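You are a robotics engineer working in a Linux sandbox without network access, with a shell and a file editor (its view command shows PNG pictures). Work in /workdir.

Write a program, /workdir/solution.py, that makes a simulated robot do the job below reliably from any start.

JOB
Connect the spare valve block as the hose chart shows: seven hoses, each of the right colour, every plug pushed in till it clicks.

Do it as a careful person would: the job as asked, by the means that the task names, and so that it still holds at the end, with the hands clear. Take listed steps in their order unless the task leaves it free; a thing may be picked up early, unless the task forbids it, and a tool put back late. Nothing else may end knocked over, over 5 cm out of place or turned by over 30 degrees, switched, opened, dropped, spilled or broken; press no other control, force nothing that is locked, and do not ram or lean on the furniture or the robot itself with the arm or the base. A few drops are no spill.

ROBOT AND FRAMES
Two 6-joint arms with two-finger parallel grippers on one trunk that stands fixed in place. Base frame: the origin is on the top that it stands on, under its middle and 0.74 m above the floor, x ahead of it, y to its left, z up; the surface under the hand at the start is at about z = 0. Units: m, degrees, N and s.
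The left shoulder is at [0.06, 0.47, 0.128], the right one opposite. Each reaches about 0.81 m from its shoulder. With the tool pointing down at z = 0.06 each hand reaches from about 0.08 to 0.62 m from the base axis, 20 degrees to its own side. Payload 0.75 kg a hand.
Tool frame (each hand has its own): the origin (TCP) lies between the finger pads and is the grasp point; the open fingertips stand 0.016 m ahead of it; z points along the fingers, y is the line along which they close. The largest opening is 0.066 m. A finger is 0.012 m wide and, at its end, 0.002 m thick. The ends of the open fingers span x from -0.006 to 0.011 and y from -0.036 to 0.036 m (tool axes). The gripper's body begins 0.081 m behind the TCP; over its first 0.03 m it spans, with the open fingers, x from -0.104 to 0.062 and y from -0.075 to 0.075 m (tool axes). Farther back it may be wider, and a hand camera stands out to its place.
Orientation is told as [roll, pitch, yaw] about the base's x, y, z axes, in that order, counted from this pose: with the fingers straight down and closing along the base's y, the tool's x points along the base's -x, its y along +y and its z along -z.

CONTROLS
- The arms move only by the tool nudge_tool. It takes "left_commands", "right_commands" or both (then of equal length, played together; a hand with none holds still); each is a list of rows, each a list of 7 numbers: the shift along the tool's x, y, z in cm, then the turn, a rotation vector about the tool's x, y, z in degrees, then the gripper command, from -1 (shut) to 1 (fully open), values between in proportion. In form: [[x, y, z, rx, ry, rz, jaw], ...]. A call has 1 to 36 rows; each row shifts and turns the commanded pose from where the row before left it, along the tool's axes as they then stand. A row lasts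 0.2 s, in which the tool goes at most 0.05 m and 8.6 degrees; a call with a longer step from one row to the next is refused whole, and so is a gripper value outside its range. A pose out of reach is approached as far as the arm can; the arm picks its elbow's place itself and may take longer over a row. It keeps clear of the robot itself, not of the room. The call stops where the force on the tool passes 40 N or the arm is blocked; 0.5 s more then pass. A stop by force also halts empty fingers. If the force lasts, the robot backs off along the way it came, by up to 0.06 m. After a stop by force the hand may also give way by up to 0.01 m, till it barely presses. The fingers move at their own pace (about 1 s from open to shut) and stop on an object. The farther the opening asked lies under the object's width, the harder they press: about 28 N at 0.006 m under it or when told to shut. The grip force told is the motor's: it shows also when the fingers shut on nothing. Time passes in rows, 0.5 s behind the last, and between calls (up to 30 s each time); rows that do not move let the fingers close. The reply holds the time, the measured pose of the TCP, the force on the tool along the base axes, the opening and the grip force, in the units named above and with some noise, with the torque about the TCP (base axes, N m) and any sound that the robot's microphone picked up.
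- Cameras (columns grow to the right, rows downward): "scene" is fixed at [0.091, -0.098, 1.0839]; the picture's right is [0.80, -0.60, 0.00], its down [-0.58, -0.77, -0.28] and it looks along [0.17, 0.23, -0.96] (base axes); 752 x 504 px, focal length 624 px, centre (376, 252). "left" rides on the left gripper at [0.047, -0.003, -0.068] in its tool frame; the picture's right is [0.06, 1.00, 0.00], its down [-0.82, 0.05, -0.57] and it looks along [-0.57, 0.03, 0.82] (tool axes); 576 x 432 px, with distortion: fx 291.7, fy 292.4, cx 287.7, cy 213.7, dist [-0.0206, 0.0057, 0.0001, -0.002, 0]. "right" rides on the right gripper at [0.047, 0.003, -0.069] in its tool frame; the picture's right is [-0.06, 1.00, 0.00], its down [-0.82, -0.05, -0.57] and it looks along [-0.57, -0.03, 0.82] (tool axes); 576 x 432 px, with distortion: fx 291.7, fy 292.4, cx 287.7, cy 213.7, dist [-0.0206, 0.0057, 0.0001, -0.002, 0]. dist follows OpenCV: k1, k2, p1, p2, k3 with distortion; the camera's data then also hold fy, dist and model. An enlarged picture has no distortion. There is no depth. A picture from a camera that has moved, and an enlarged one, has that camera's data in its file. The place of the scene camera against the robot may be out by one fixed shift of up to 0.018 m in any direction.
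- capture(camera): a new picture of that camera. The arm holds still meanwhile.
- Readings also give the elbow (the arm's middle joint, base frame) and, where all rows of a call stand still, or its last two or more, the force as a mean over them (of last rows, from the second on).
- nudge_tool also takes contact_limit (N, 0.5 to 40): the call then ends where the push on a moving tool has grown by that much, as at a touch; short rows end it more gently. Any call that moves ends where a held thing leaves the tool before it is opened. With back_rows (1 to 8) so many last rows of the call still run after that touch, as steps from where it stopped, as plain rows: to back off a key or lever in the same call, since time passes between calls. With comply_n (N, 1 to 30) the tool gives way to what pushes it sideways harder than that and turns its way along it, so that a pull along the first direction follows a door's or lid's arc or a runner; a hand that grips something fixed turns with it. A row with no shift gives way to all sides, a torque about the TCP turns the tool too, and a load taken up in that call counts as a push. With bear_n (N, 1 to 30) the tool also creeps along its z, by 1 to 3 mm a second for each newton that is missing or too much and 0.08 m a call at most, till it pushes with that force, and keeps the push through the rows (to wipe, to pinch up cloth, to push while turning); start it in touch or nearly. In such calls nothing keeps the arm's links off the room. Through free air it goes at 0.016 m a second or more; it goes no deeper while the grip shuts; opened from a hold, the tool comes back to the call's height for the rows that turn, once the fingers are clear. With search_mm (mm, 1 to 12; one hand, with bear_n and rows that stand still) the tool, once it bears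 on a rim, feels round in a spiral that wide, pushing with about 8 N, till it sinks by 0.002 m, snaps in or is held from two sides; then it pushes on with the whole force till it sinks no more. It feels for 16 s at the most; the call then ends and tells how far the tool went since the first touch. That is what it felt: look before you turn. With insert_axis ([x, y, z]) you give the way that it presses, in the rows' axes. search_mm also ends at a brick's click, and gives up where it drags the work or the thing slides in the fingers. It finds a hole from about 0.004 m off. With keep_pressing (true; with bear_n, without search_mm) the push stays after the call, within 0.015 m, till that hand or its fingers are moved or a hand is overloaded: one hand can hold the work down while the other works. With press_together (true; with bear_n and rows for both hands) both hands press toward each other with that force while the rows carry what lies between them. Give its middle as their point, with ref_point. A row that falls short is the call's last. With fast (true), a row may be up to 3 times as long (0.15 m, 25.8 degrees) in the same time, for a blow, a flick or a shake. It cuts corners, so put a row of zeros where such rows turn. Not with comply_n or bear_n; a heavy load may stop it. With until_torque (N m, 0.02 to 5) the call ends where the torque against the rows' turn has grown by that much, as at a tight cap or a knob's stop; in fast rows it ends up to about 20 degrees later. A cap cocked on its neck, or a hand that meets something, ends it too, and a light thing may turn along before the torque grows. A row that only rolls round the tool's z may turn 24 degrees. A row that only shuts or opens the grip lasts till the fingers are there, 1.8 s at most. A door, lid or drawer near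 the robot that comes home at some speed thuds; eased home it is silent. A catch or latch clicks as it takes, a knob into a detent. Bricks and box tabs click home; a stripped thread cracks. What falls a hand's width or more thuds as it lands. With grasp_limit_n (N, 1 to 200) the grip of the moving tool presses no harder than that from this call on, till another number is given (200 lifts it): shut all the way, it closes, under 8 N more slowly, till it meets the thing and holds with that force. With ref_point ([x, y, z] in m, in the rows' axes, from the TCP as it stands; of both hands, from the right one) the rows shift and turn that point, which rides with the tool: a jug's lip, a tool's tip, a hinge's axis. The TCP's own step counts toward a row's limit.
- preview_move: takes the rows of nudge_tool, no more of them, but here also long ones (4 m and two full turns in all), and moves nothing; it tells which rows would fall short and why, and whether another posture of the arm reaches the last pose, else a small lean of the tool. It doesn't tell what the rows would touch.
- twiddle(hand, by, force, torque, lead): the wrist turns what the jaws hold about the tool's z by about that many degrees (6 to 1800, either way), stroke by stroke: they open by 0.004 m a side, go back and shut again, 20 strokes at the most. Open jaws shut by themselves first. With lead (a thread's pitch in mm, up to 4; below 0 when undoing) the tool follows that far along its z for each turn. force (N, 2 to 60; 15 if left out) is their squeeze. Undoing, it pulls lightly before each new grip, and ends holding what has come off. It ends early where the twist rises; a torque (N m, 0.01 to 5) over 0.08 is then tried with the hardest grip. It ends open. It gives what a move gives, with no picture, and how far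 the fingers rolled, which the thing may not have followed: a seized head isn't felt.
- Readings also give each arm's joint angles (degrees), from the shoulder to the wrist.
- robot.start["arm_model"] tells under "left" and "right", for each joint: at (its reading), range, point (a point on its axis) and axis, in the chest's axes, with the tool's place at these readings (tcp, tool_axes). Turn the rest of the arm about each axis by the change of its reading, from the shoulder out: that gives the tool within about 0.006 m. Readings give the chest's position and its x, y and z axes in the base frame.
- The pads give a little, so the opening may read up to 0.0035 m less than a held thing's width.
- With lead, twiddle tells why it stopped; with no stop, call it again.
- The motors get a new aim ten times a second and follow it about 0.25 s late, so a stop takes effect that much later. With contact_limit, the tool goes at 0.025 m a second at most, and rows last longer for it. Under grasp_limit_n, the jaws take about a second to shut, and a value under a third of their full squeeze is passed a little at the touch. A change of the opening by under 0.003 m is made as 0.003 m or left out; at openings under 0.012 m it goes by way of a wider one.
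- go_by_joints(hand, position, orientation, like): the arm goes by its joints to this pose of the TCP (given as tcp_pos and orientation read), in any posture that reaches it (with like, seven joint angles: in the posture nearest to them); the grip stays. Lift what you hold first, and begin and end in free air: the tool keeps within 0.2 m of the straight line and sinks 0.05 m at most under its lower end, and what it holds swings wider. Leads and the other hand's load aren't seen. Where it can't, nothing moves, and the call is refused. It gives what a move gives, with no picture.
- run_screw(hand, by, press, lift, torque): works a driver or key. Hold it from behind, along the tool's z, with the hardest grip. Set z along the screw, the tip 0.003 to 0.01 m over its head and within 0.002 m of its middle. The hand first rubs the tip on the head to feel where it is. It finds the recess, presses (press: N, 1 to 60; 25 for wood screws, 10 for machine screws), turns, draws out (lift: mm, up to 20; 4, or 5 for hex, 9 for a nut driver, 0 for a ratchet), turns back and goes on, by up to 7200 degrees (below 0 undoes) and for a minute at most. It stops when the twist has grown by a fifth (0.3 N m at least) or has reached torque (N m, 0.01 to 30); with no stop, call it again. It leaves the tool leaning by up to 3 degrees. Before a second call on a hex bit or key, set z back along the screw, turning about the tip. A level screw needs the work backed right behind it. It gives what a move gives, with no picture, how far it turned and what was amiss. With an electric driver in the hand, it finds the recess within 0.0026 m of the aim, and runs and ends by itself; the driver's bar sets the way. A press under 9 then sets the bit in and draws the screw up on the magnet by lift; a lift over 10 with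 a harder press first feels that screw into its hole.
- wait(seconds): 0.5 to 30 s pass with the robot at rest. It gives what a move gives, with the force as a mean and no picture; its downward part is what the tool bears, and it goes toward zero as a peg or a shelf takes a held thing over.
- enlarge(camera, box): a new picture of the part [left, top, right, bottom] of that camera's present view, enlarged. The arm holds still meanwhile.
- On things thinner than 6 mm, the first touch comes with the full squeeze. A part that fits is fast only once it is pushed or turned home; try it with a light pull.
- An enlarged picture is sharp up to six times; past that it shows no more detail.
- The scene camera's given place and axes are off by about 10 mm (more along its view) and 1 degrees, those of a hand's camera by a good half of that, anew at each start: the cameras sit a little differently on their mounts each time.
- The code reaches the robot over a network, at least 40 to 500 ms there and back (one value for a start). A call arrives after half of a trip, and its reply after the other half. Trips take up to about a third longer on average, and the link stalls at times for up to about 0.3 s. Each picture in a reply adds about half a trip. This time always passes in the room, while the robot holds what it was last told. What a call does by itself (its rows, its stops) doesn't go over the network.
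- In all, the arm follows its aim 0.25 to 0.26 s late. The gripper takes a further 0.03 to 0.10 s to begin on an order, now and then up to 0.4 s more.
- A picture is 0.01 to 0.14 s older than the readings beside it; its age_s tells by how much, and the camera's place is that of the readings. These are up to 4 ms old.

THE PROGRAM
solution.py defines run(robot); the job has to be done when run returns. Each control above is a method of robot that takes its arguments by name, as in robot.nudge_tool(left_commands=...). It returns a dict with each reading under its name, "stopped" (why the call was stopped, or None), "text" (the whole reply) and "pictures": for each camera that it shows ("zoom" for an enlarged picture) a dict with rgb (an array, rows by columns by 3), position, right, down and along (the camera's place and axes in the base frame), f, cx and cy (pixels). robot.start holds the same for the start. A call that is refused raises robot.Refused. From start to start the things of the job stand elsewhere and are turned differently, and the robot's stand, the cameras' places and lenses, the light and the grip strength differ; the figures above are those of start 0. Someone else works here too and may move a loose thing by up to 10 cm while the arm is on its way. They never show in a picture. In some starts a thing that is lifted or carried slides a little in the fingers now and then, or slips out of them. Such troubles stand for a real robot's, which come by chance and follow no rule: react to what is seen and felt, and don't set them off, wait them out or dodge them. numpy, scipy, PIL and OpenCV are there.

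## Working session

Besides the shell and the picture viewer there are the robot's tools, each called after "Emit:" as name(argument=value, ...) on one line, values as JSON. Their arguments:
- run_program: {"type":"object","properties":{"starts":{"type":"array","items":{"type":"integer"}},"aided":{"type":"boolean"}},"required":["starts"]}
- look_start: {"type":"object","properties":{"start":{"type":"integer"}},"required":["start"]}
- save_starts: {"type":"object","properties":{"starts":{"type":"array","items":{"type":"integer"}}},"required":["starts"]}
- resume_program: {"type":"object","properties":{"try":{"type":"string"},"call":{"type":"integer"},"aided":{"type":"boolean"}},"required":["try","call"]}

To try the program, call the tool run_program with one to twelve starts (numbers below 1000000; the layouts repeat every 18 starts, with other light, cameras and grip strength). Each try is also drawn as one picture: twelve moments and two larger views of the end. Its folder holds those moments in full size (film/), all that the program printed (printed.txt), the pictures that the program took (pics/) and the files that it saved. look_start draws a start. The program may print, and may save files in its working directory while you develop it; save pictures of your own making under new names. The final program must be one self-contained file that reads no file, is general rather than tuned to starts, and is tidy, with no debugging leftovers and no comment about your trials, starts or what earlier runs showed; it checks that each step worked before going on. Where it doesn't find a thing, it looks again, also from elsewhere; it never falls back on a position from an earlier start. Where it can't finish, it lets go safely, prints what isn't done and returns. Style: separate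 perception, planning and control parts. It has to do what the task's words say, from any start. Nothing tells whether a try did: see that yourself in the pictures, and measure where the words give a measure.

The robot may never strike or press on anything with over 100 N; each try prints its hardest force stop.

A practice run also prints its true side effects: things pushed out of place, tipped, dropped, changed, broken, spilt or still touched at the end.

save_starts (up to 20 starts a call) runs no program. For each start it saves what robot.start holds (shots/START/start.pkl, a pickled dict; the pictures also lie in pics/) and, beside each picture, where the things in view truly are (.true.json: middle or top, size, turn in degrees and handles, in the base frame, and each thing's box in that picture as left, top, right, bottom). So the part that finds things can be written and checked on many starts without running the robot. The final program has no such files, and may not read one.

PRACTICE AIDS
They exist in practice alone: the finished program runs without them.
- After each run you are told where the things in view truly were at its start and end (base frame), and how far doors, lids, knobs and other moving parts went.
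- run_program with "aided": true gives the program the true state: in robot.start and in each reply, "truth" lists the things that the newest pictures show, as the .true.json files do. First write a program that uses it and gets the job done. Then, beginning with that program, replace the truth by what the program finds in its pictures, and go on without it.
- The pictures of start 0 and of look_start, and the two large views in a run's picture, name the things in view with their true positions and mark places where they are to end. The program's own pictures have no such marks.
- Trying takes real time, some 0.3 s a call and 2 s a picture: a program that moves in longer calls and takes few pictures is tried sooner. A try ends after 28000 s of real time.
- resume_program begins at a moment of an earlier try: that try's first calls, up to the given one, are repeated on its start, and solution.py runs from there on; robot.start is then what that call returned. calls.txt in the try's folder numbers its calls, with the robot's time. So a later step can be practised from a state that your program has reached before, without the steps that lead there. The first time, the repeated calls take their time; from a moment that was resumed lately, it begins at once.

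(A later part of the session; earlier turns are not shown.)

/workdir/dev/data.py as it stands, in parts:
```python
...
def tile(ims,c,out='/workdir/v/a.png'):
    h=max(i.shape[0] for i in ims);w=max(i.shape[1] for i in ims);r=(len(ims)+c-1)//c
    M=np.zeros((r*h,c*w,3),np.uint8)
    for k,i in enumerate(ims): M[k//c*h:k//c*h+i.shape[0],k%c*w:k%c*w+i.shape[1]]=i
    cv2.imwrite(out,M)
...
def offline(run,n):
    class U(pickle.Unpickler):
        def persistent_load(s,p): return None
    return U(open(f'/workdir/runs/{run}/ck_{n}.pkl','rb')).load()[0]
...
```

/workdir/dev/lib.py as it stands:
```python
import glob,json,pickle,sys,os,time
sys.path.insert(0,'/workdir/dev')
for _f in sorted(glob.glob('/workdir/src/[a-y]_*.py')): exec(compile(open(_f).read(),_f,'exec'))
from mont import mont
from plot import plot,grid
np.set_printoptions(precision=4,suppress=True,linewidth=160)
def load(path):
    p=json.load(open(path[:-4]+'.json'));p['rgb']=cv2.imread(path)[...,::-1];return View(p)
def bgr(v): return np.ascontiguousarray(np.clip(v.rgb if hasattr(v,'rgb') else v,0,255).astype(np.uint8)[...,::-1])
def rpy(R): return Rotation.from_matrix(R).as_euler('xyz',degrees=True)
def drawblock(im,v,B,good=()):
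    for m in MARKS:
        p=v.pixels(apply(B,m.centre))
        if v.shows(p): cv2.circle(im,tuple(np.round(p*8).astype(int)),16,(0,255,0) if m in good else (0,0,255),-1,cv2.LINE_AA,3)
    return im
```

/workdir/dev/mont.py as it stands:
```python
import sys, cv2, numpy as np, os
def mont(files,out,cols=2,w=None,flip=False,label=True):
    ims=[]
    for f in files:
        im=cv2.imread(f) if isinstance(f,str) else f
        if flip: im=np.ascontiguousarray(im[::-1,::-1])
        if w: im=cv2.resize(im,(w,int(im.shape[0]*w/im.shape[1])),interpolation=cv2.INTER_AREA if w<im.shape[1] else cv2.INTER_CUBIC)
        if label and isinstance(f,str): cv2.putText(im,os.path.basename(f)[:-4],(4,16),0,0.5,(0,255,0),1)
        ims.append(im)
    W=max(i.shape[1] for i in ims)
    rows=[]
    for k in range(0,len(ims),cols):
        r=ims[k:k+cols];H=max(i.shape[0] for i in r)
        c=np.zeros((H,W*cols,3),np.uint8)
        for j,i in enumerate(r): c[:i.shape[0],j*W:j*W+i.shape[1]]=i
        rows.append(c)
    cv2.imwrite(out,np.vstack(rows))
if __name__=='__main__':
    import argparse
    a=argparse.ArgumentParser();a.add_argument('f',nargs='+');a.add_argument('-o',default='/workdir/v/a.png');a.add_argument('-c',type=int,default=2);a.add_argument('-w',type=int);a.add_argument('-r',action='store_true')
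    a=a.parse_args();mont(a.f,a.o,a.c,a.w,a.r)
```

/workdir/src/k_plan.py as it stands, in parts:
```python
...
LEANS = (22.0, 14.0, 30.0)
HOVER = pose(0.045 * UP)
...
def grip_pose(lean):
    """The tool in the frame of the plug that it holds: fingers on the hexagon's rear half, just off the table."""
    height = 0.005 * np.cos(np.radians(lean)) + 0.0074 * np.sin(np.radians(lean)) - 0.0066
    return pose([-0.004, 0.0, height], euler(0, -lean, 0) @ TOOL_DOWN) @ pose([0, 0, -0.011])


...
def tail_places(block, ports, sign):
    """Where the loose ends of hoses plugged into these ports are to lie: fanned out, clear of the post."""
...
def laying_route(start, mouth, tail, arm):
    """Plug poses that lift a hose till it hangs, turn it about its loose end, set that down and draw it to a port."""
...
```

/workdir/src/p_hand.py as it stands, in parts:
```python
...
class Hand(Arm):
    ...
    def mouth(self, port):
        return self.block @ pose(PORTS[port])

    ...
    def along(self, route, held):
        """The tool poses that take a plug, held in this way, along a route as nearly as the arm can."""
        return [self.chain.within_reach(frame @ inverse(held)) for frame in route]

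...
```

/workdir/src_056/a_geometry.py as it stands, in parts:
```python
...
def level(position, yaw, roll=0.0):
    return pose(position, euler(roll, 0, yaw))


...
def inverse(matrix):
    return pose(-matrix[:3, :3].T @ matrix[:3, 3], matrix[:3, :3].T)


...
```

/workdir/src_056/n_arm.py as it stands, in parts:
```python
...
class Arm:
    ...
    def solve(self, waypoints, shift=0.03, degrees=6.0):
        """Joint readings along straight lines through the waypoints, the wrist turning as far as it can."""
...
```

Emit:
run_program(starts=[91,92,93,94,95,96,97,98,99,100,101,102])

```text
start 91: the program ran to its end; ended at 1312 s after 922 calls; force stops 9, the hardest at 40 N; side effects: none; picture: runs/057_start91/film.png
truly, at the start (base frame, m): blue air hose middle [0.358, 0.296, 0.008]; hose plug middle [0.248, 0.383, 0.007], turned -127.0 degrees; hose plug middle [0.46, 0.199, 0.007], turned -140.0 degrees; blue air hose middle [0.438, 0.303, 0.004]; hose plug middle [0.297, 0.306, 0.007], turned -90.0 degrees; hose plug middle [0.579, 0.297, 0.007], turned -93.0 degrees; blue air hose middle [0.37, 0.237, 0.004]; hose plug middle [0.23, 0.255, 0.007], turned -97.0 degrees; hose plug middle [0.51, 0.219, 0.007], turned -97.0 degrees; blue air hose middle [0.373, 0.151, 0.004]; hose plug middle [0.232, 0.146, 0.007], turned -88.0 degrees; hose plug middle [0.514, 0.156, 0.007], turned -88.0 degrees; black air hose middle [0.378, -0.197, 0.004]; hose plug middle [0.24, -0.219, 0.007], turned -77.0 degrees; hose plug middle [0.519, -0.195, 0.007], turned -94.0 degrees; black air hose middle [0.292, -0.179, 0.006]
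truly, at the end (base frame, m): blue air hose middle [0.354, 0.067, 0.073]; hose plug middle [0.399, 0.053, 0.034], turned 89.0 degrees; hose plug middle [0.454, 0.087, 0.1], turned -92.0 degrees; blue air hose middle [0.356, 0.042, 0.067]; hose plug middle [0.399, 0.087, 0.034], turned 90.0 degrees; hose plug middle [0.454, 0.019, 0.1], turned -90.0 degrees; blue air hose middle [0.355, -0.009, 0.073]; hose plug middle [0.399, 0.019, 0.034], turned 90.0 degrees; hose plug middle [0.454, -0.015, 0.1], turned -88.0 degrees; blue air hose middle [0.355, 0.019, 0.07]; hose plug middle [0.399, -0.015, 0.034], turned 89.0 degrees; hose plug middle [0.454, 0.053, 0.1], turned -90.0 degrees; black air hose middle [0.355, -0.055, 0.075]; hose plug middle [0.399, -0.083, 0.034], turned 90.0 degrees; hose plug middle [0.454, -0.049, 0.1], turned -91.0 degrees; black air hose middle [0.356, -0.082, 0.073]
Done: 1-C blue, 2-A blue, 3-D blue, 4-B blue, 5-G black, 6-E black, 7-F red.

start 92: the program ran to its end; ended at 1436 s after 886 calls; force stops 13, the hardest at 40 N; side effects: none; picture: runs/057_start92/film.png
truly, at the start (base frame, m): blue air hose middle [0.363, 0.319, 0.004]; hose plug middle [0.223, 0.303, 0.007], turned -84.0 degrees; hose plug middle [0.504, 0.335, 0.007], turned -84.0 degrees; blue air hose middle [0.328, 0.25, 0.004]; hose plug middle [0.188, 0.233, 0.007], turned -83.0 degrees; hose plug middle [0.468, 0.266, 0.007], turned -83.0 degrees; blue air hose middle [0.324, 0.203, 0.004]; hose plug middle [0.184, 0.191, 0.007], turned -85.0 degrees; hose plug middle [0.464, 0.217, 0.007], turned -83.0 degrees; blue air hose middle [0.401, 0.191, 0.004]; hose plug middle [0.263, 0.159, 0.007], turned -77.0 degrees; hose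 plug middle [0.538, 0.223, 0.007], turned -76.0 degrees; black air hose middle [0.401, -0.188, 0.004]; hose plug middle [0.26, -0.19, 0.007], turned -89.0 degrees; hose plug middle [0.542, -0.188, 0.007], turned -89.0 degrees; black air hose middle [0.369, -0.232, 0.007]
truly, at the end (base frame, m): blue air hose middle [0.356, 0.042, 0.067]; hose plug middle [0.399, 0.087, 0.034], turned 90.0 degrees; hose plug middle [0.454, 0.019, 0.1], turned -90.0 degrees; blue air hose middle [0.355, 0.064, 0.072]; hose plug middle [0.399, 0.053, 0.034], turned 89.0 degrees; hose plug middle [0.453, 0.087, 0.1], turned -90.0 degrees; blue air hose middle [0.355, -0.009, 0.071]; hose plug middle [0.399, 0.019, 0.034], turned 89.0 degrees; hose plug middle [0.454, -0.015, 0.1], turned -90.0 degrees; blue air hose middle [0.355, 0.017, 0.071]; hose plug middle [0.399, -0.015, 0.034], turned 90.0 degrees; hose plug middle [0.453, 0.053, 0.1], turned -88.0 degrees; black air hose middle [0.354, -0.055, 0.074]; hose plug middle [0.399, -0.083, 0.034], turned 90.0 degrees; hose plug middle [0.454, -0.049, 0.1], turned -91.0 degrees; black air hose middle [0.354, -0.084, 0.07]
Done: 1-C blue, 2-A blue, 3-D blue, 4-B blue, 5-G black, 6-E black, 7-F red.

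start 93: the program ran to its end; ended at 1112 s after 854 calls; force stops 13, the hardest at 40 N; side effects: none; picture: runs/057_start93/film.png
truly, at the start (base frame, m): blue air hose middle [0.432, 0.31, 0.004]; hose plug middle [0.292, 0.294, 0.007], turned -84.0 degrees; hose plug middle [0.572, 0.326, 0.007], turned -84.0 degrees; blue air hose middle [0.321, 0.257, 0.007]; hose plug middle [0.188, 0.302, 0.007], turned -106.0 degrees; hose plug middle [0.45, 0.2, 0.008], turned -118.0 degrees; blue air hose middle [0.449, 0.248, 0.004]; hose plug middle [0.31, 0.224, 0.007], turned -79.0 degrees; hose plug middle [0.588, 0.266, 0.007], turned -84.0 degrees; blue air hose middle [0.395, 0.155, 0.004]; hose plug middle [0.254, 0.149, 0.007], turned -87.0 degrees; hose plug middle [0.536, 0.162, 0.007], turned -87.0 degrees; black air hose middle [0.371, -0.182, 0.004]; hose plug middle [0.23, -0.187, 0.007], turned -88.0 degrees; hose plug middle [0.512, -0.179, 0.007], turned -88.0 degrees; black air hose middle [0.407, -0.234, 0.004]
truly, at the end (base frame, m): blue air hose middle [0.356, 0.042, 0.067]; hose plug middle [0.399, 0.087, 0.034], turned 90.0 degrees; hose plug middle [0.454, 0.019, 0.1], turned -90.0 degrees; blue air hose middle [0.354, 0.074, 0.073]; hose plug middle [0.399, 0.053, 0.034], turned -90.0 degrees; hose plug middle [0.454, 0.087, 0.1], turned -102.0 degrees; blue air hose middle [0.355, -0.008, 0.075]; hose plug middle [0.399, 0.019, 0.034], turned 90.0 degrees; hose plug middle [0.454, -0.015, 0.1], turned -88.0 degrees; blue air hose middle [0.355, 0.017, 0.071]; hose plug middle [0.399, -0.014, 0.034], turned 89.0 degrees; hose plug middle [0.454, 0.053, 0.1], turned -88.0 degrees; black air hose middle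 [0.354, -0.085, 0.07]; hose plug middle [0.398, -0.049, 0.034], turned 92.0 degrees; hose plug middle [0.453, -0.117, 0.1], turned -91.0 degrees; black air hose middle [0.356, -0.052, 0.071]
Done: 1-C blue, 2-A blue, 3-D blue, 4-B blue, 5-G black, 6-E black, 7-F red.

start 94: the program ran to its end; ended at 1490 s after 937 calls; force stops 14, the hardest at 40 N; side effects: none; picture: runs/057_start94/film.png
truly, at the start (base frame, m): blue air hose middle [0.355, 0.279, 0.004]; hose plug middle [0.496, 0.275, 0.007], turned -93.0 degrees; blue air hose middle [0.397, 0.224, 0.006]; hose plug middle [0.337, 0.096, 0.007], turned -25.0 degrees; hose plug middle [0.447, 0.355, 0.007], turned -17.0 degrees; blue air hose middle [0.422, 0.101, 0.004]; hose plug middle [0.288, 0.058, 0.007], turned -75.0 degrees; hose plug middle [0.552, 0.156, 0.007], turned -64.0 degrees; blue air hose middle [0.429, 0.153, 0.009]; hose plug middle [0.325, 0.248, 0.007], turned 47.0 degrees; hose plug middle [0.533, 0.058, 0.007], turned 48.0 degrees; black air hose middle [0.337, -0.215, 0.005]; hose plug middle [0.197, -0.236, 0.007], turned -82.0 degrees; hose plug middle [0.476, -0.196, 0.014], turned -83.0 degrees; black air hose middle [0.401, -0.267, 0.004]; hose plug middle [0.26, -0.254, 0.007], turned -94.0 degrees
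truly, at the end (base frame, m): blue air hose middle [0.356, -0.008, 0.069]; hose plug middle [0.398, 0.037, 0.034], turned 90.0 degrees; hose plug middle [0.454, -0.031, 0.1], turned -89.0 degrees; blue air hose middle [0.355, -0.032, 0.072]; hose plug middle [0.399, -0.065, 0.034], turned 90.0 degrees; hose plug middle [0.453, 0.003, 0.1], turned 93.0 degrees; blue air hose middle [0.355, -0.058, 0.074]; hose plug middle [0.399, -0.031, 0.034], turned 90.0 degrees; hose plug middle [0.454, -0.065, 0.1], turned -89.0 degrees; blue air hose middle [0.354, 0.02, 0.074]; hose plug middle [0.399, 0.003, 0.034], turned -91.0 degrees; hose plug middle [0.454, 0.037, 0.1], turned 89.0 degrees; black air hose middle [0.355, -0.133, 0.072]; hose plug middle [0.399, -0.099, 0.034], turned 91.0 degrees; hose plug middle [0.454, -0.167, 0.1], turned -91.0 degrees; black air hose middle [0.355, -0.103, 0.072]
Done: 1-C blue, 2-A blue, 3-D blue, 4-B blue, 5-G black, 6-E black, 7-F red.

start 95: the program ran to its end; ended at 1178 s after 869 calls; force stops 7, the hardest at 40 N; side effects: none; picture: runs/057_start95/film.png
truly, at the start (base frame, m): blue air hose middle [0.281, 0.275, 0.004]; hose plug middle [0.147, 0.23, 0.007], turned -71.0 degrees; hose plug middle [0.415, 0.319, 0.007], turned -72.0 degrees; blue air hose middle [0.419, 0.229, 0.004]; hose plug middle [0.278, 0.23, 0.007], turned -90.0 degrees; hose plug middle [0.56, 0.228, 0.007], turned -91.0 degrees; blue air hose middle [0.283, 0.152, 0.007]; hose plug middle [0.165, 0.075, 0.007], turned -55.0 degrees; hose plug middle [0.407, 0.219, 0.007], turned -65.0 degrees; blue air hose middle [0.354, 0.174, 0.004]; hose plug middle [0.216, 0.201, 0.007], turned -105.0 degrees; hose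 plug middle [0.495, 0.165, 0.007], turned -89.0 degrees; black air hose middle [0.418, -0.23, 0.004]; hose plug middle [0.277, -0.218, 0.007], turned -94.0 degrees; hose plug middle [0.557, -0.25, 0.007], turned -99.0 degrees; black air hose middle [0.254, -0.243, 0.01]
truly, at the end (base frame, m): blue air hose middle [0.306, 0.043, 0.067]; hose plug middle [0.349, 0.087, 0.034], turned 90.0 degrees; hose plug middle [0.404, 0.019, 0.1], turned -89.0 degrees; blue air hose middle [0.304, 0.067, 0.072]; hose plug middle [0.349, 0.053, 0.034], turned 89.0 degrees; hose plug middle [0.404, 0.087, 0.1], turned -92.0 degrees; blue air hose middle [0.305, 0.018, 0.071]; hose plug middle [0.349, -0.015, 0.034], turned 89.0 degrees; hose plug middle [0.403, 0.053, 0.1], turned -89.0 degrees; blue air hose middle [0.305, -0.009, 0.072]; hose plug middle [0.349, 0.019, 0.034], turned 89.0 degrees; hose plug middle [0.404, -0.015, 0.1], turned -90.0 degrees; black air hose middle [0.305, -0.055, 0.072]; hose plug middle [0.349, -0.083, 0.034], turned 91.0 degrees; hose plug middle [0.404, -0.049, 0.1], turned -91.0 degrees; black air hose middle [0.305, -0.082, 0.071]
Done: 1-C blue, 2-A blue, 3-D blue, 4-B blue, 5-G black, 6-E black, 7-F red.

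start 96: the program ran to its end; ended at 1239 s after 872 calls; force stops 8, the hardest at 40 N; side effects: none; picture: runs/057_start96/film.png
truly, at the start (base frame, m): blue air hose middle [0.322, 0.28, 0.004]; hose plug middle [0.458, 0.318, 0.007], turned -74.0 degrees; blue air hose middle [0.295, 0.184, 0.004]; hose plug middle [0.436, 0.188, 0.007], turned -88.0 degrees; blue air hose middle [0.354, 0.169, 0.004]; hose plug middle [0.214, 0.157, 0.007], turned -82.0 degrees; hose plug middle [0.495, 0.172, 0.007], turned -90.0 degrees; blue air hose middle [0.31, 0.105, 0.004]; hose plug middle [0.451, 0.116, 0.007], turned -85.0 degrees; black air hose middle [0.379, -0.212, 0.007]; hose plug middle [0.243, -0.248, 0.007], turned -75.0 degrees; hose plug middle [0.516, -0.177, 0.008], turned -76.0 degrees; black air hose middle [0.432, -0.299, 0.004]; hose plug middle [0.301, -0.349, 0.007], turned -65.0 degrees; hose plug middle [0.569, -0.27, 0.007], turned -83.0 degrees; red air hose middle [0.345, -0.28, 0.004]
truly, at the end (base frame, m): blue air hose middle [0.306, -0.007, 0.067]; hose plug middle [0.349, 0.037, 0.034], turned 90.0 degrees; hose plug middle [0.403, -0.031, 0.1], turned -90.0 degrees; blue air hose middle [0.305, -0.058, 0.073]; hose plug middle [0.349, -0.031, 0.034], turned 89.0 degrees; hose plug middle [0.404, -0.065, 0.1], turned -90.0 degrees; blue air hose middle [0.305, 0.015, 0.072]; hose plug middle [0.349, 0.003, 0.034], turned 88.0 degrees; hose plug middle [0.404, 0.037, 0.1], turned -89.0 degrees; blue air hose middle [0.305, -0.032, 0.071]; hose plug middle [0.349, -0.065, 0.034], turned 89.0 degrees; hose plug middle [0.404, 0.003, 0.1], turned -89.0 degrees; black air hose middle [0.305, -0.133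, 0.071]; hose plug middle [0.349, -0.099, 0.034], turned 91.0 degrees; hose plug middle [0.404, -0.167, 0.1], turned -90.0 degrees; black air hose middle [0.306, -0.101, 0.069]
Done: 1-C blue, 2-A blue, 3-D blue, 4-B blue, 5-G black, 6-E black, 7-F red.

start 97: the program ran to its end; ended at 1461 s after 876 calls; force stops 13, the hardest at 40 N; side effects: none; picture: runs/057_start97/film.png
truly, at the start (base frame, m): blue air hose middle [0.36, 0.415, 0.004]; hose plug middle [0.22, 0.4, 0.007], turned -84.0 degrees; hose plug middle [0.5, 0.43, 0.007], turned -84.0 degrees; blue air hose middle [0.52, 0.395, 0.004]; hose plug middle [0.383, 0.361, 0.007], turned -76.0 degrees; hose plug middle [0.657, 0.429, 0.007], turned -76.0 degrees; blue air hose middle [0.397, 0.324, 0.004]; hose plug middle [0.258, 0.343, 0.007], turned -98.0 degrees; hose plug middle [0.537, 0.306, 0.007], turned -98.0 degrees; blue air hose middle [0.352, 0.236, 0.004]; hose plug middle [0.214, 0.21, 0.007], turned -79.0 degrees; hose plug middle [0.491, 0.262, 0.007], turned -79.0 degrees; black air hose middle [0.339, -0.083, 0.004]; hose plug middle [0.199, -0.069, 0.007], turned -96.0 degrees; hose plug middle [0.479, -0.099, 0.007], turned -96.0 degrees; black air hose middle [0.406, -0.122, 0.004]
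truly, at the end (base frame, m): blue air hose middle [0.356, 0.143, 0.067]; hose plug middle [0.399, 0.187, 0.034], turned 90.0 degrees; hose plug middle [0.454, 0.119, 0.1], turned -90.0 degrees; blue air hose middle [0.355, 0.165, 0.072]; hose plug middle [0.399, 0.153, 0.034], turned 89.0 degrees; hose plug middle [0.454, 0.187, 0.1], turned -90.0 degrees; blue air hose middle [0.355, 0.091, 0.071]; hose plug middle [0.399, 0.119, 0.034], turned 89.0 degrees; hose plug middle [0.454, 0.085, 0.1], turned -89.0 degrees; blue air hose middle [0.355, 0.117, 0.071]; hose plug middle [0.399, 0.085, 0.034], turned 88.0 degrees; hose plug middle [0.454, 0.153, 0.1], turned -89.0 degrees; black air hose middle [0.355, 0.018, 0.07]; hose plug middle [0.399, 0.051, 0.034], turned 91.0 degrees; hose plug middle [0.453, -0.017, 0.1], turned -88.0 degrees; black air hose middle [0.354, 0.046, 0.073]
Done: 1-C blue, 2-A blue, 3-D blue, 4-B blue, 5-G black, 6-E black, 7-F red.

start 98: the program ran to its end; ended at 1074 s after 866 calls; force stops 11, the hardest at 40 N; side effects: none; picture: runs/057_start98/film.png
truly, at the start (base frame, m): blue air hose middle [0.453, 0.32, 0.004]; hose plug middle [0.313, 0.309, 0.007], turned -85.0 degrees; hose plug middle [0.594, 0.331, 0.007], turned -85.0 degrees; blue air hose middle [0.444, 0.271, 0.004]; hose plug middle [0.305, 0.25, 0.007], turned -81.0 degrees; hose plug middle [0.584, 0.293, 0.007], turned -81.0 degrees; blue air hose middle [0.409, 0.199, 0.004]; hose plug middle [0.268, 0.193, 0.007], turned -88.0 degrees; hose plug middle [0.55, 0.204, 0.007], turned -88.0 degrees; blue air hose middle [0.393, 0.145, 0.004]; hose plug middle [0.252, 0.146, 0.007], turned -90.0 degrees; hose plug middle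 [0.534, 0.144, 0.007], turned -91.0 degrees; black air hose middle [0.462, -0.162, 0.042]; hose plug middle [0.341, -0.104, 0.025], turned 92.0 degrees; hose plug middle [0.587, -0.215, 0.009], turned 44.0 degrees; black air hose middle [0.37, -0.197, 0.006]
truly, at the end (base frame, m): blue air hose middle [0.356, 0.042, 0.067]; hose plug middle [0.399, 0.087, 0.034], turned 90.0 degrees; hose plug middle [0.454, 0.019, 0.1], turned -89.0 degrees; blue air hose middle [0.354, 0.065, 0.072]; hose plug middle [0.399, 0.053, 0.034], turned 90.0 degrees; hose plug middle [0.454, 0.087, 0.1], turned -92.0 degrees; blue air hose middle [0.355, -0.01, 0.07]; hose plug middle [0.399, 0.019, 0.034], turned 89.0 degrees; hose plug middle [0.454, -0.015, 0.1], turned -89.0 degrees; blue air hose middle [0.355, 0.017, 0.069]; hose plug middle [0.399, -0.015, 0.034], turned 89.0 degrees; hose plug middle [0.454, 0.053, 0.1], turned -90.0 degrees; black air hose middle [0.355, -0.054, 0.076]; hose plug middle [0.399, -0.083, 0.034], turned -89.0 degrees; hose plug middle [0.454, -0.049, 0.1], turned 90.0 degrees; black air hose middle [0.355, -0.087, 0.072]
Done: 1-C blue, 2-A blue, 3-D blue, 4-B blue, 5-G black, 6-E black, 7-F red.

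start 99: the program ran to its end; ended at 1576 s after 930 calls; force stops 12, the hardest at 40 N; side effects: none; picture: runs/057_start99/film.png
truly, at the start (base frame, m): blue air hose middle [0.507, 0.316, 0.004]; hose plug middle [0.372, 0.356, 0.007], turned -107.0 degrees; hose plug middle [0.642, 0.275, 0.007], turned -107.0 degrees; blue air hose middle [0.409, 0.248, 0.004]; hose plug middle [0.268, 0.243, 0.007], turned -88.0 degrees; hose plug middle [0.55, 0.252, 0.007], turned -88.0 degrees; blue air hose middle [0.503, 0.174, 0.004]; hose plug middle [0.364, 0.155, 0.007], turned -85.0 degrees; hose plug middle [0.641, 0.204, 0.007], turned -75.0 degrees; blue air hose middle [0.404, 0.129, 0.004]; hose plug middle [0.265, 0.109, 0.007], turned -84.0 degrees; hose plug middle [0.542, 0.159, 0.007], turned -76.0 degrees; black air hose middle [0.382, -0.16, 0.004]; hose plug middle [0.243, -0.14, 0.007], turned -98.0 degrees; hose plug middle [0.522, -0.18, 0.007], turned -98.0 degrees; black air hose middle [0.405, -0.221, 0.004]
truly, at the end (base frame, m): blue air hose middle [0.354, 0.066, 0.072]; hose plug middle [0.399, 0.053, 0.034], turned 89.0 degrees; hose plug middle [0.453, 0.087, 0.1], turned -88.0 degrees; blue air hose middle [0.355, -0.009, 0.071]; hose plug middle [0.399, 0.019, 0.034], turned 89.0 degrees; hose plug middle [0.454, -0.015, 0.1], turned -89.0 degrees; blue air hose middle [0.356, 0.043, 0.067]; hose plug middle [0.399, 0.087, 0.034], turned 90.0 degrees; hose plug middle [0.454, 0.019, 0.1], turned -89.0 degrees; blue air hose middle [0.355, 0.017, 0.071]; hose plug middle [0.399, -0.015, 0.034], turned 89.0 degrees; hose plug middle [0.454, 0.053, 0.1], turned -89.0 degrees; black air hose middle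 [0.355, -0.084, 0.071]; hose plug middle [0.399, -0.049, 0.034], turned 92.0 degrees; hose plug middle [0.454, -0.117, 0.1], turned -91.0 degrees; black air hose middle [0.355, -0.055, 0.074]
port 2: the left arm cannot reach [0.413 0.344 0.271]
port 2: the left arm cannot reach [0.41  0.344 0.271]
port 2: the left arm cannot reach [0.41  0.342 0.271]
Done: 1-C blue, 2-A blue, 3-D blue, 4-B blue, 5-G black, 6-E black, 7-F red.

start 100: the program ran to its end; ended at 1064 s after 833 calls; force stops 11, the hardest at 40 N; side effects: none; picture: runs/057_start100/film.png
truly, at the start (base frame, m): blue air hose middle [0.376, 0.277, 0.004]; hose plug middle [0.513, 0.311, 0.007], turned -76.0 degrees; blue air hose middle [0.29, 0.171, 0.004]; hose plug middle [0.424, 0.214, 0.007], turned -72.0 degrees; blue air hose middle [0.518, 0.166, 0.004]; hose plug middle [0.38, 0.133, 0.007], turned -77.0 degrees; hose plug middle [0.655, 0.199, 0.007], turned -77.0 degrees; blue air hose middle [0.392, 0.098, 0.004]; hose plug middle [0.252, 0.083, 0.007], turned -84.0 degrees; hose plug middle [0.532, 0.114, 0.007], turned -84.0 degrees; black air hose middle [0.376, -0.201, 0.004]; hose plug middle [0.241, -0.16, 0.007], turned -107.0 degrees; hose plug middle [0.511, -0.243, 0.007], turned -107.0 degrees; black air hose middle [0.312, -0.231, 0.004]; hose plug middle [0.179, -0.185, 0.007], turned -109.0 degrees; hose plug middle [0.445, -0.278, 0.007], turned -109.0 degrees
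truly, at the end (base frame, m): blue air hose middle [0.356, -0.008, 0.066]; blue air hose middle [0.355, -0.058, 0.074]; hose plug middle [0.399, -0.031, 0.034], turned 89.0 degrees; hose plug middle [0.454, -0.065, 0.1], turned -90.0 degrees; blue air hose middle [0.354, 0.016, 0.072]; hose plug middle [0.399, 0.003, 0.034], turned 89.0 degrees; hose plug middle [0.453, 0.037, 0.1], turned -90.0 degrees; blue air hose middle [0.355, -0.034, 0.07]; hose plug middle [0.399, -0.065, 0.034], turned 89.0 degrees; black air hose middle [0.355, -0.135, 0.07]; hose plug middle [0.399, -0.099, 0.034], turned 91.0 degrees; hose plug middle [0.454, -0.167, 0.1], turned -90.0 degrees; black air hose middle [0.355, -0.103, 0.072]; hose plug middle [0.399, -0.133, 0.034], turned 91.0 degrees; hose plug middle [0.454, -0.099, 0.1], turned -90.0 degrees; red air hose middle [0.357, -0.137, 0.07]
Done: 1-C blue, 2-A blue, 3-D blue, 4-B blue, 5-G black, 6-E black, 7-F red.

start 101: the program ran to its end; ended at 1156 s after 918 calls; force stops 9, the hardest at 40 N; side effects: none; picture: runs/057_start101/film.png
truly, at the start (base frame, m): blue air hose middle [0.433, 0.348, 0.004]; hose plug middle [0.292, 0.359, 0.007], turned -94.0 degrees; hose plug middle [0.574, 0.337, 0.007], turned -94.0 degrees; blue air hose middle [0.463, 0.26, 0.004]; hose plug middle [0.322, 0.246, 0.007], turned -84.0 degrees; hose plug middle [0.603, 0.273, 0.007], turned -84.0 degrees; blue air hose middle [0.421, 0.219, 0.004]; hose plug middle [0.281, 0.205, 0.007], turned -84.0 degrees; hose plug middle [0.561, 0.233, 0.007], turned -84.0 degrees; blue air hose middle [0.338, 0.157, 0.004]; hose plug middle [0.197, 0.146, 0.007], turned -86.0 degrees; hose plug middle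 [0.478, 0.168, 0.007], turned -86.0 degrees; black air hose middle [0.309, -0.173, 0.004]; hose plug middle [0.171, -0.145, 0.007], turned -102.0 degrees; hose plug middle [0.447, -0.203, 0.007], turned -102.0 degrees; black air hose middle [0.479, -0.236, 0.004]
truly, at the end (base frame, m): blue air hose middle [0.356, 0.042, 0.066]; hose plug middle [0.399, 0.087, 0.034], turned 90.0 degrees; hose plug middle [0.454, 0.019, 0.1], turned -90.0 degrees; blue air hose middle [0.354, 0.065, 0.071]; hose plug middle [0.399, 0.053, 0.034], turned 89.0 degrees; hose plug middle [0.454, 0.087, 0.1], turned -91.0 degrees; blue air hose middle [0.355, -0.009, 0.07]; hose plug middle [0.399, 0.019, 0.034], turned 89.0 degrees; hose plug middle [0.454, -0.015, 0.1], turned -90.0 degrees; blue air hose middle [0.356, 0.017, 0.069]; hose plug middle [0.399, -0.014, 0.034], turned 89.0 degrees; hose plug middle [0.454, 0.053, 0.1], turned -90.0 degrees; black air hose middle [0.355, -0.085, 0.07]; hose plug middle [0.399, -0.049, 0.034], turned 92.0 degrees; hose plug middle [0.454, -0.117, 0.1], turned -90.0 degrees; black air hose middle [0.355, -0.055, 0.073]
port 3: stopped in row 5 (left hand): the held thing left the tool; the commanded pose is now the measured one
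port 6: stopped in row 6 (right hand): the held thing left the tool; the commanded pose is now the measured one
port G: stopped in row 14 (right hand): the held thing left the tool; the commanded pose is now the measured one
Done: 1-C blue, 2-A blue, 3-D blue, 4-B blue, 5-G black, 6-E black, 7-F red.

start 102: the program ran to its end; ended at 1233 s after 930 calls; force stops 14, the hardest at 40 N; side effects: none; picture: runs/057_start102/film.png
truly, at the start (base frame, m): blue air hose middle [0.32, 0.312, 0.004]; hose plug middle [0.193, 0.25, 0.007], turned -64.0 degrees; hose plug middle [0.447, 0.373, 0.007], turned -64.0 degrees; blue air hose middle [0.471, 0.266, 0.004]; hose plug middle [0.33, 0.265, 0.007], turned -90.0 degrees; hose plug middle [0.612, 0.266, 0.007], turned -90.0 degrees; blue air hose middle [0.426, 0.213, 0.004]; hose plug middle [0.285, 0.213, 0.007], turned -90.0 degrees; hose plug middle [0.567, 0.213, 0.007], turned -90.0 degrees; blue air hose middle [0.366, 0.182, 0.004]; hose plug middle [0.227, 0.206, 0.007], turned -100.0 degrees; hose plug middle [0.505, 0.158, 0.007], turned -100.0 degrees; black air hose middle [0.351, -0.178, 0.006]; hose plug middle [0.226, -0.114, 0.007], turned -119.0 degrees; hose plug middle [0.477, -0.243, 0.007], turned -115.0 degrees; black air hose middle [0.396, -0.182, 0.004]
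truly, at the end (base frame, m): blue air hose middle [0.356, 0.043, 0.067]; hose plug middle [0.398, 0.087, 0.034], turned 89.0 degrees; hose plug middle [0.454, 0.019, 0.1], turned -90.0 degrees; blue air hose middle [0.355, 0.064, 0.071]; hose plug middle [0.399, 0.053, 0.034], turned 89.0 degrees; hose plug middle [0.454, 0.087, 0.1], turned -90.0 degrees; blue air hose middle [0.355, -0.008, 0.073]; hose plug middle [0.398, 0.019, 0.034], turned 88.0 degrees; hose plug middle [0.454, -0.015, 0.1], turned -89.0 degrees; blue air hose middle [0.355, 0.017, 0.071]; hose plug middle [0.399, -0.015, 0.034], turned 88.0 degrees; hose plug middle [0.454, 0.053, 0.1], turned -90.0 degrees; black air hose middle [0.355, -0.087, 0.072]; hose plug middle [0.399, -0.049, 0.034], turned 91.0 degrees; hose plug middle [0.454, -0.117, 0.1], turned 90.0 degrees; black air hose middle [0.356, -0.053, 0.071]
port C: stopped in row 14 (left hand): the held thing left the tool; the commanded pose is now the measured one
Done: 1-C blue, 2-A blue, 3-D blue, 4-B blue, 5-G black, 6-E black, 7-F red.
```

```bash
cd /workdir; md5sum solution.py; ls runs/057_start99 runs/057_start99/film; ls runs/057_start99/pics | tail -8; sed -n 215,262p runs/057_start99/calls.txt | cut -c1-140
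```

```text
8baee33188296e99eea007398eeb1277  solution.py
runs/057_start99:
calls.txt
film
film.png
pics
printed.txt
solution.py

runs/057_start99/film:
00_0s.png
01_55s.png
02_106s.png
03_151s.png
04_240s.png
05_376s.png
06_575s.png
07_748s.png
08_924s.png
09_1082s.png
10_1338s.png
11_1576s.png
954_zoom.json
954_zoom.png
969_zoom.json
969_zoom.png
972_zoom.json
972_zoom.png
992_zoom.json
992_zoom.png
215 387.7 s enlarge
216 390.4 s nudge_tool
217 391.8 s nudge_tool
218 393.2 s nudge_tool
219 394.6 s nudge_tool
220 396.0 s nudge_tool
221 397.3 s nudge_tool
222 398.7 s nudge_tool
223 399.8 s nudge_tool
224 408.0 s nudge_tool
225 410.9 s nudge_tool
226 413.4 s nudge_tool
227 415.1 s nudge_tool
228 415.6 s enlarge
229 417.5 s nudge_tool
230 418.9 s nudge_tool
231 420.2 s nudge_tool
232 421.6 s nudge_tool
233 422.9 s nudge_tool
234 424.3 s nudge_tool
235 425.6 s nudge_tool
236 427.1 s nudge_tool
237 428.4 s nudge_tool
238 429.8 s nudge_tool
239 431.1 s nudge_tool
240 432.5 s nudge_tool
241 433.0 s enlarge
242 435.9 s nudge_tool
243 437.7 s nudge_tool
244 438.1 s enlarge
245 440.1 s nudge_tool
246 441.6 s nudge_tool
247 442.9 s nudge_tool
248 444.4 s nudge_tool
249 445.7 s nudge_tool
250 447.1 s nudge_tool
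251 448.4 s nudge_tool
252 449.8 s nudge_tool
253 451.1 s nudge_tool
254 452.4 s nudge_tool
255 454.2 s nudge_tool
256 455.6 s nudge_tool
257 456.1 s enlarge
258 457.8 s nudge_tool
259 459.8 s nudge_tool
260 464.4 s nudge_tool
261 464.8 s capture
262 467.7 s nudge_tool
```

View /workdir/runs/057_start101/film.png

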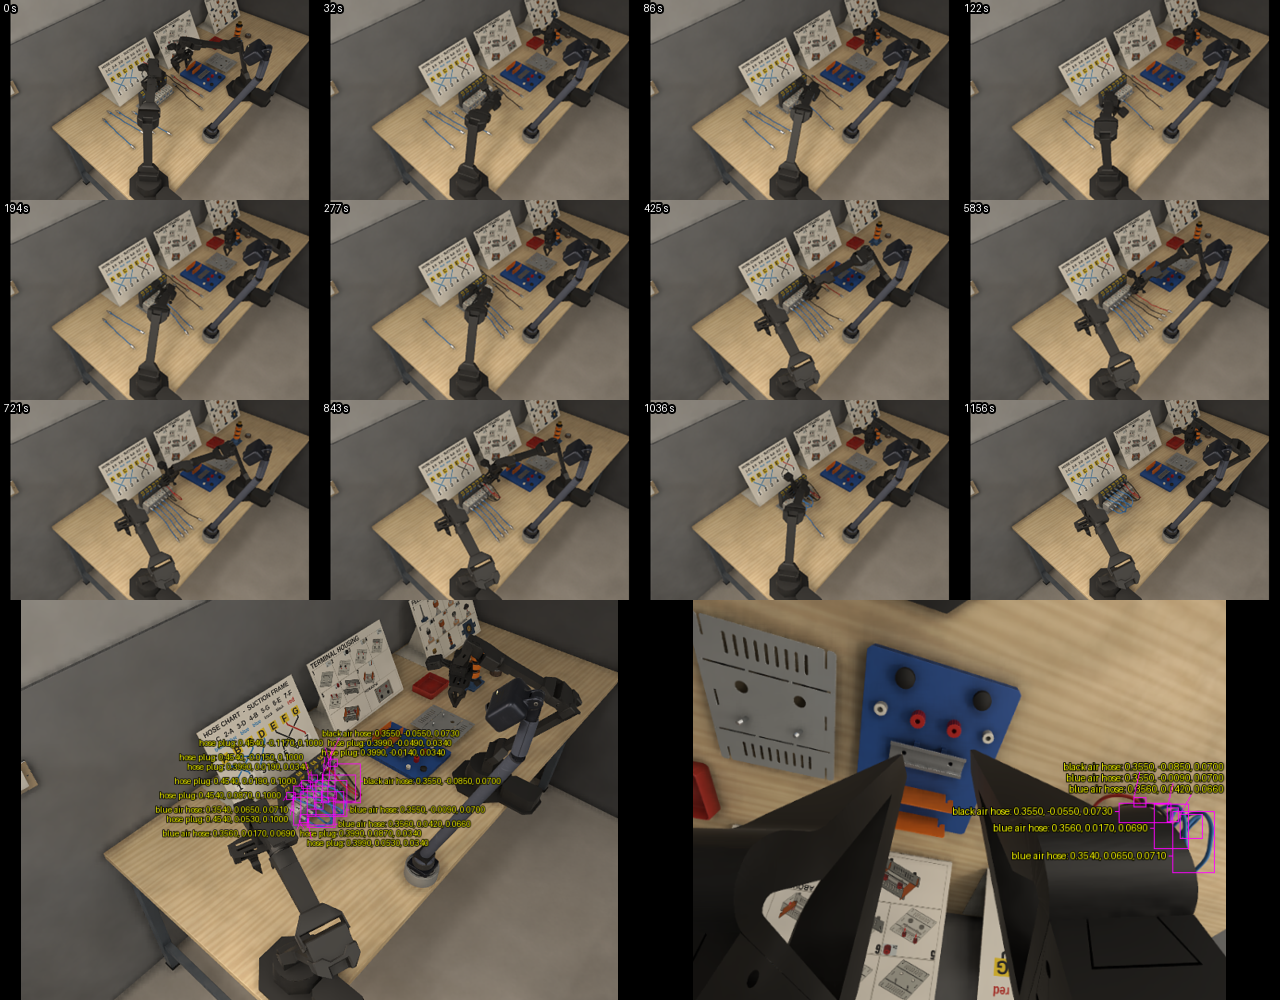

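```bash
cd /workdir/dev; cat > endcheck.py <<'E'
from lib import *
ims=[]
for run in sys.argv[1:]:
    f=sorted(glob.glob(f'/workdir/runs/{run}/film/*.png'))[-1]
    fs=sorted(glob.glob(f'/workdir/runs/{run}/pics/*_zoom.json'),key=lambda f:int(os.path.basename(f).split('_')[0]))
    # last close picture taken by the right hand (it serves G last)
    R=[g for g in fs if json.load(open(g)).get('camera','').startswith('right') or 'right' in str(json.load(open(g)).get('of',''))]
    print(run,len(fs),len(R),list(json.load(open(fs[-1])).keys()) if run==sys.argv[1] else '')
E
python endcheck.py 057_start91; ls ../runs/057_start91/pics | grep png | tail -30; python -c "
import cv2;print(cv2.imread('/workdir/runs/057_start91/film/'+sorted(__import__('os').listdir('/workdir/runs/057_start91/film'))[-1]).shape)"
```

```text
057_start91 90 0 ['position', 'right', 'down', 'along', 'f', 'cx', 'cy', 'age_s']
787_zoom.png
792_left.png
794_left.png
796_left.png
797_zoom.png
799_zoom.png
811_zoom.png
827_zoom.png
830_zoom.png
844_zoom.png
848_left.png
850_left.png
852_left.png
853_zoom.png
855_zoom.png
867_zoom.png
885_zoom.png
888_zoom.png
902_zoom.png
914_zoom.png
927_zoom.png
931_left.png
933_left.png
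935_left.png
936_zoom.png
938_zoom.png
950_zoom.png
965_zoom.png
968_zoom.png
982_zoom.png
(400, 640, 3)
```

```bash
cd /workdir/dev; cat > endcheck.py <<'E'
from lib import *
ims=[]
for run in sys.argv[1:]:
    fs=sorted(glob.glob(f'/workdir/runs/{run}/pics/*_left.png'),key=lambda f:int(os.path.basename(f).split('_')[0]))
    best=None
    for f in fs[-9:]:
        im=cv2.imread(f).astype(int);red=(im[...,2]>1.9*im[...,1]+10)&(im[...,2]>70)
        red[:,:250]=0;red[:100]=0;red[300:]=0
        if best is None or red.sum()>best[0]: best=(red.sum(),f,np.median(np.argwhere(red),0) if red.any() else (200,400))
    im=cv2.imread(best[1]);r,c=map(int,best[2]);c=min(max(c-60,0),576-190);r=min(max(r-100,0),432-160)
    im=cv2.resize(im[r:r+160,c:c+190],None,fx=2,fy=2,interpolation=cv2.INTER_CUBIC);cv2.putText(im,run[-3:].lstrip('t'),(4,20),0,0.7,(0,255,0),2);ims.append(im)
from data import tile
tile(ims,4)
E
python endcheck.py $(for s in $(seq 91 102); do echo 057_start$s; done)
```

```text
(no output)
```

View /workdir/v/a.png

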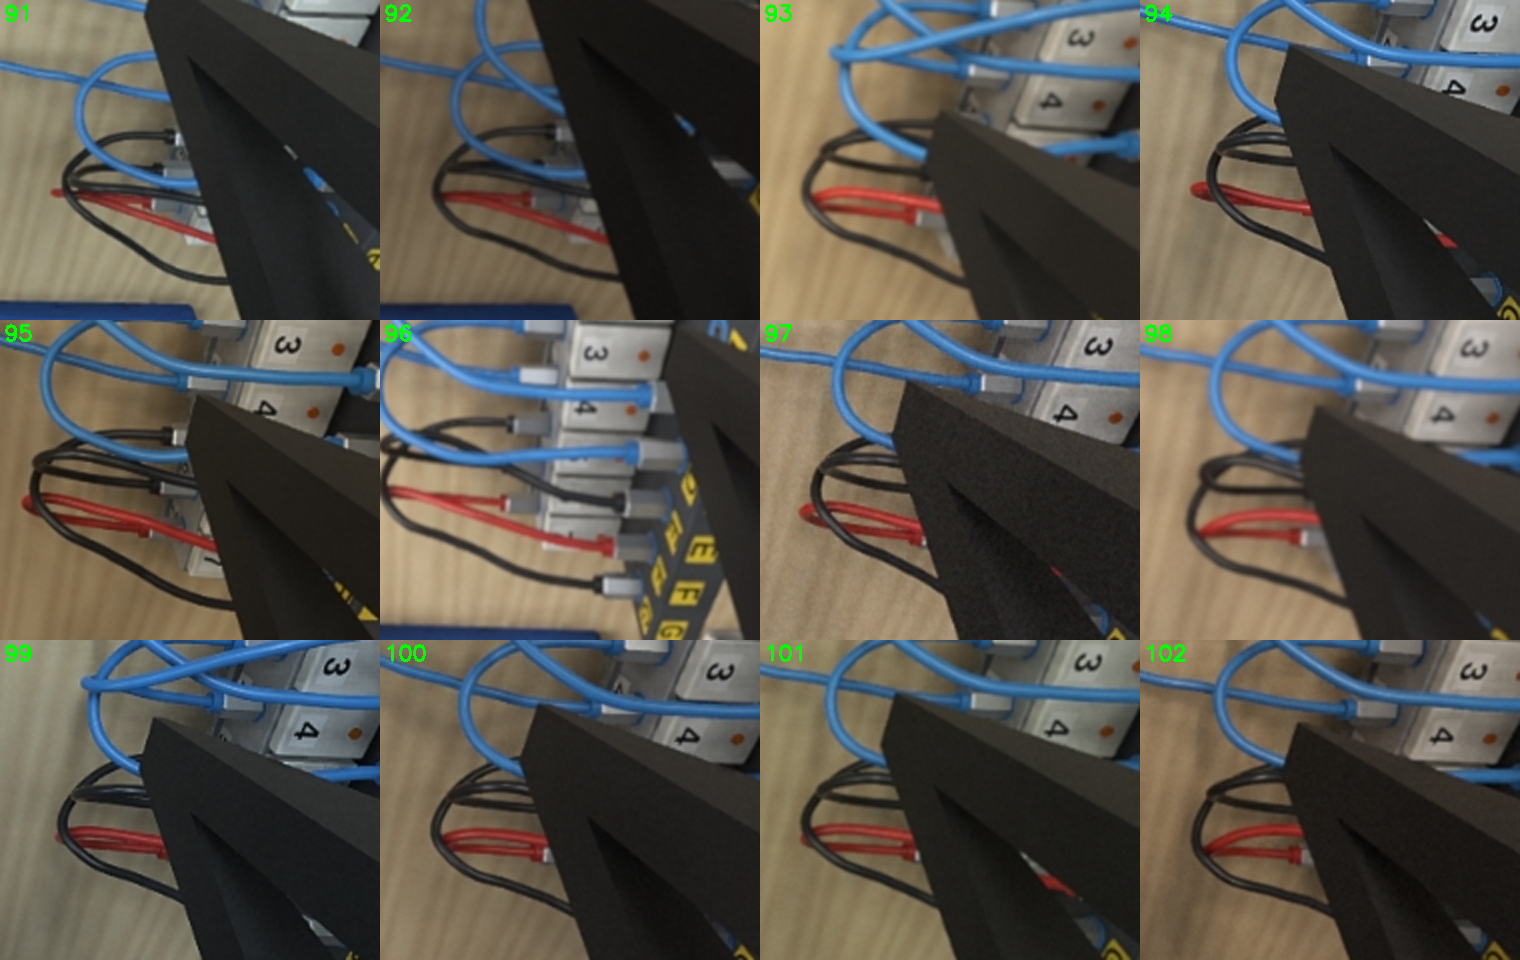

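```bash
cd /workdir/dev; cat > seatcheck.py <<'E'
from lib import *
from data import tile
ims=[]
for run in sys.argv[1:]:
    fs=sorted(glob.glob(f'/workdir/runs/{run}/pics/*.png'),key=lambda f:int(os.path.basename(f).split('_')[0]))
    last=[f for f,g in zip(fs,fs[1:]+['end']) if 'zoom' in f and 'zoom' not in g]
    prev=lambda f:[g for g in fs[:fs.index(f)] if 'zoom' not in g][-1]
    last=[f for f in last if 'right' in prev(f) and len([g for g in fs[fs.index(prev(f)):fs.index(f)+1] if 'zoom' in g])>=5]
    print(run,len(last),end='; ')
    for f in last[-6:]:
        im=cv2.imread(f);h,w=im.shape[:2];im=im[:,(w-h*2//3)//2:(w+h*2//3)//2][h//8:-h//8]
        im=cv2.resize(im,(130,146),interpolation=cv2.INTER_AREA);cv2.putText(im,run[-3:].lstrip('t'),(2,14),0,0.5,(0,255,0),1);ims.append(im)
tile(ims,12)
E
python seatcheck.py $(for s in $(seq 91 102); do echo 057_start$s; done); echo; ls ../runs/055_start81/ck_* | head -30 | xargs -n1 basename | tr '\n' ' '; cat > t35.py <<'E'
from data import *
ck=sorted(int(os.path.basename(f)[3:-4]) for f in glob.glob('/workdir/runs/055_start81/ck_*'))[1]
job=offline('055_start81',ck);hand=job.hands[0]
ports=list('1234');mouth,tail=hand.mouth('2'),tail_places(hand.block,ports,1)['2']
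route=lambda fr:laying_route(fr,mouth,tail,hand)
for x in (0.36,0.366,0.372,0.378,0.384,0.39):
  for yaw in (157.5,163,165):
    f=level([x,0.356,0.007],yaw);row=[]
    for lean in LEANS:
        tool=f@grip_pose(lean);car=hand.along(route(f),inverse(grip_pose(lean)))
        for st in ((0.06,20),(0.03,7.5)):
            try: p=hand.solve([HOVER@tool,tool,*car],*st);row.append('%.1f'%min(np.degrees(np.minimum(j-hand.chain.limits[:,0],hand.chain.limits[:,1]-j)[:5].min()) for j in p))
            except OutOfReach as e: row.append('X')
    print(x,yaw,row)
E
python t35.py
```

```text
057_start91 6; 057_start92 6; 057_start93 6; 057_start94 6; 057_start95 6; 057_start96 6; 057_start97 6; 057_start98 6; 057_start99 6; 057_start100 6; 057_start101 6; 057_start102 6; 
ck_1022.pkl ck_154.pkl ck_179.pkl ck_192.pkl ck_258.pkl ck_317.pkl ck_341.pkl ck_401.pkl ck_456.pkl ck_512.pkl ck_567.pkl ck_591.pkl ck_649.pkl ck_673.pkl ck_728.pkl ck_785.pkl ck_808.pkl ck_864.pkl ck_939.pkl ck_962.pkl ck_99.pkl 0.36 157.5 ['3.2', '3.2', '12.1', '12.1', 'X', 'X']
0.36 163 ['3.3', '3.3', '12.1', '12.2', 'X', 'X']
0.36 165 ['3.3', '3.3', '12.2', '12.2', 'X', 'X']
0.366 157.5 ['2.6', '2.6', '11.7', '11.7', 'X', 'X']
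0.366 163 ['2.6', '2.6', '11.7', '11.7', 'X', 'X']
0.366 165 ['2.7', '2.7', '11.7', '11.7', 'X', 'X']
0.372 157.5 ['X', 'X', '11.2', '11.2', 'X', 'X']
0.372 163 ['X', 'X', '11.2', '11.2', 'X', 'X']
0.372 165 ['X', 'X', '11.2', '11.2', 'X', 'X']
0.378 157.5 ['X', 'X', '10.6', '10.6', 'X', 'X']
0.378 163 ['X', 'X', '10.6', '10.6', 'X', 'X']
0.378 165 ['X', 'X', '10.7', '10.7', 'X', 'X']
0.384 157.5 ['X', 'X', '10.0', '10.0', 'X', 'X']
0.384 163 ['X', 'X', '10.0', '10.0', 'X', 'X']
0.384 165 ['X', 'X', '10.1', '10.1', 'X', 'X']
0.39 157.5 ['X', 'X', '9.4', '9.4', 'X', 'X']
0.39 163 ['X', 'X', '9.4', '9.4', 'X', 'X']
0.39 165 ['X', 'X', '9.4', '9.4', 'X', 'X']
```

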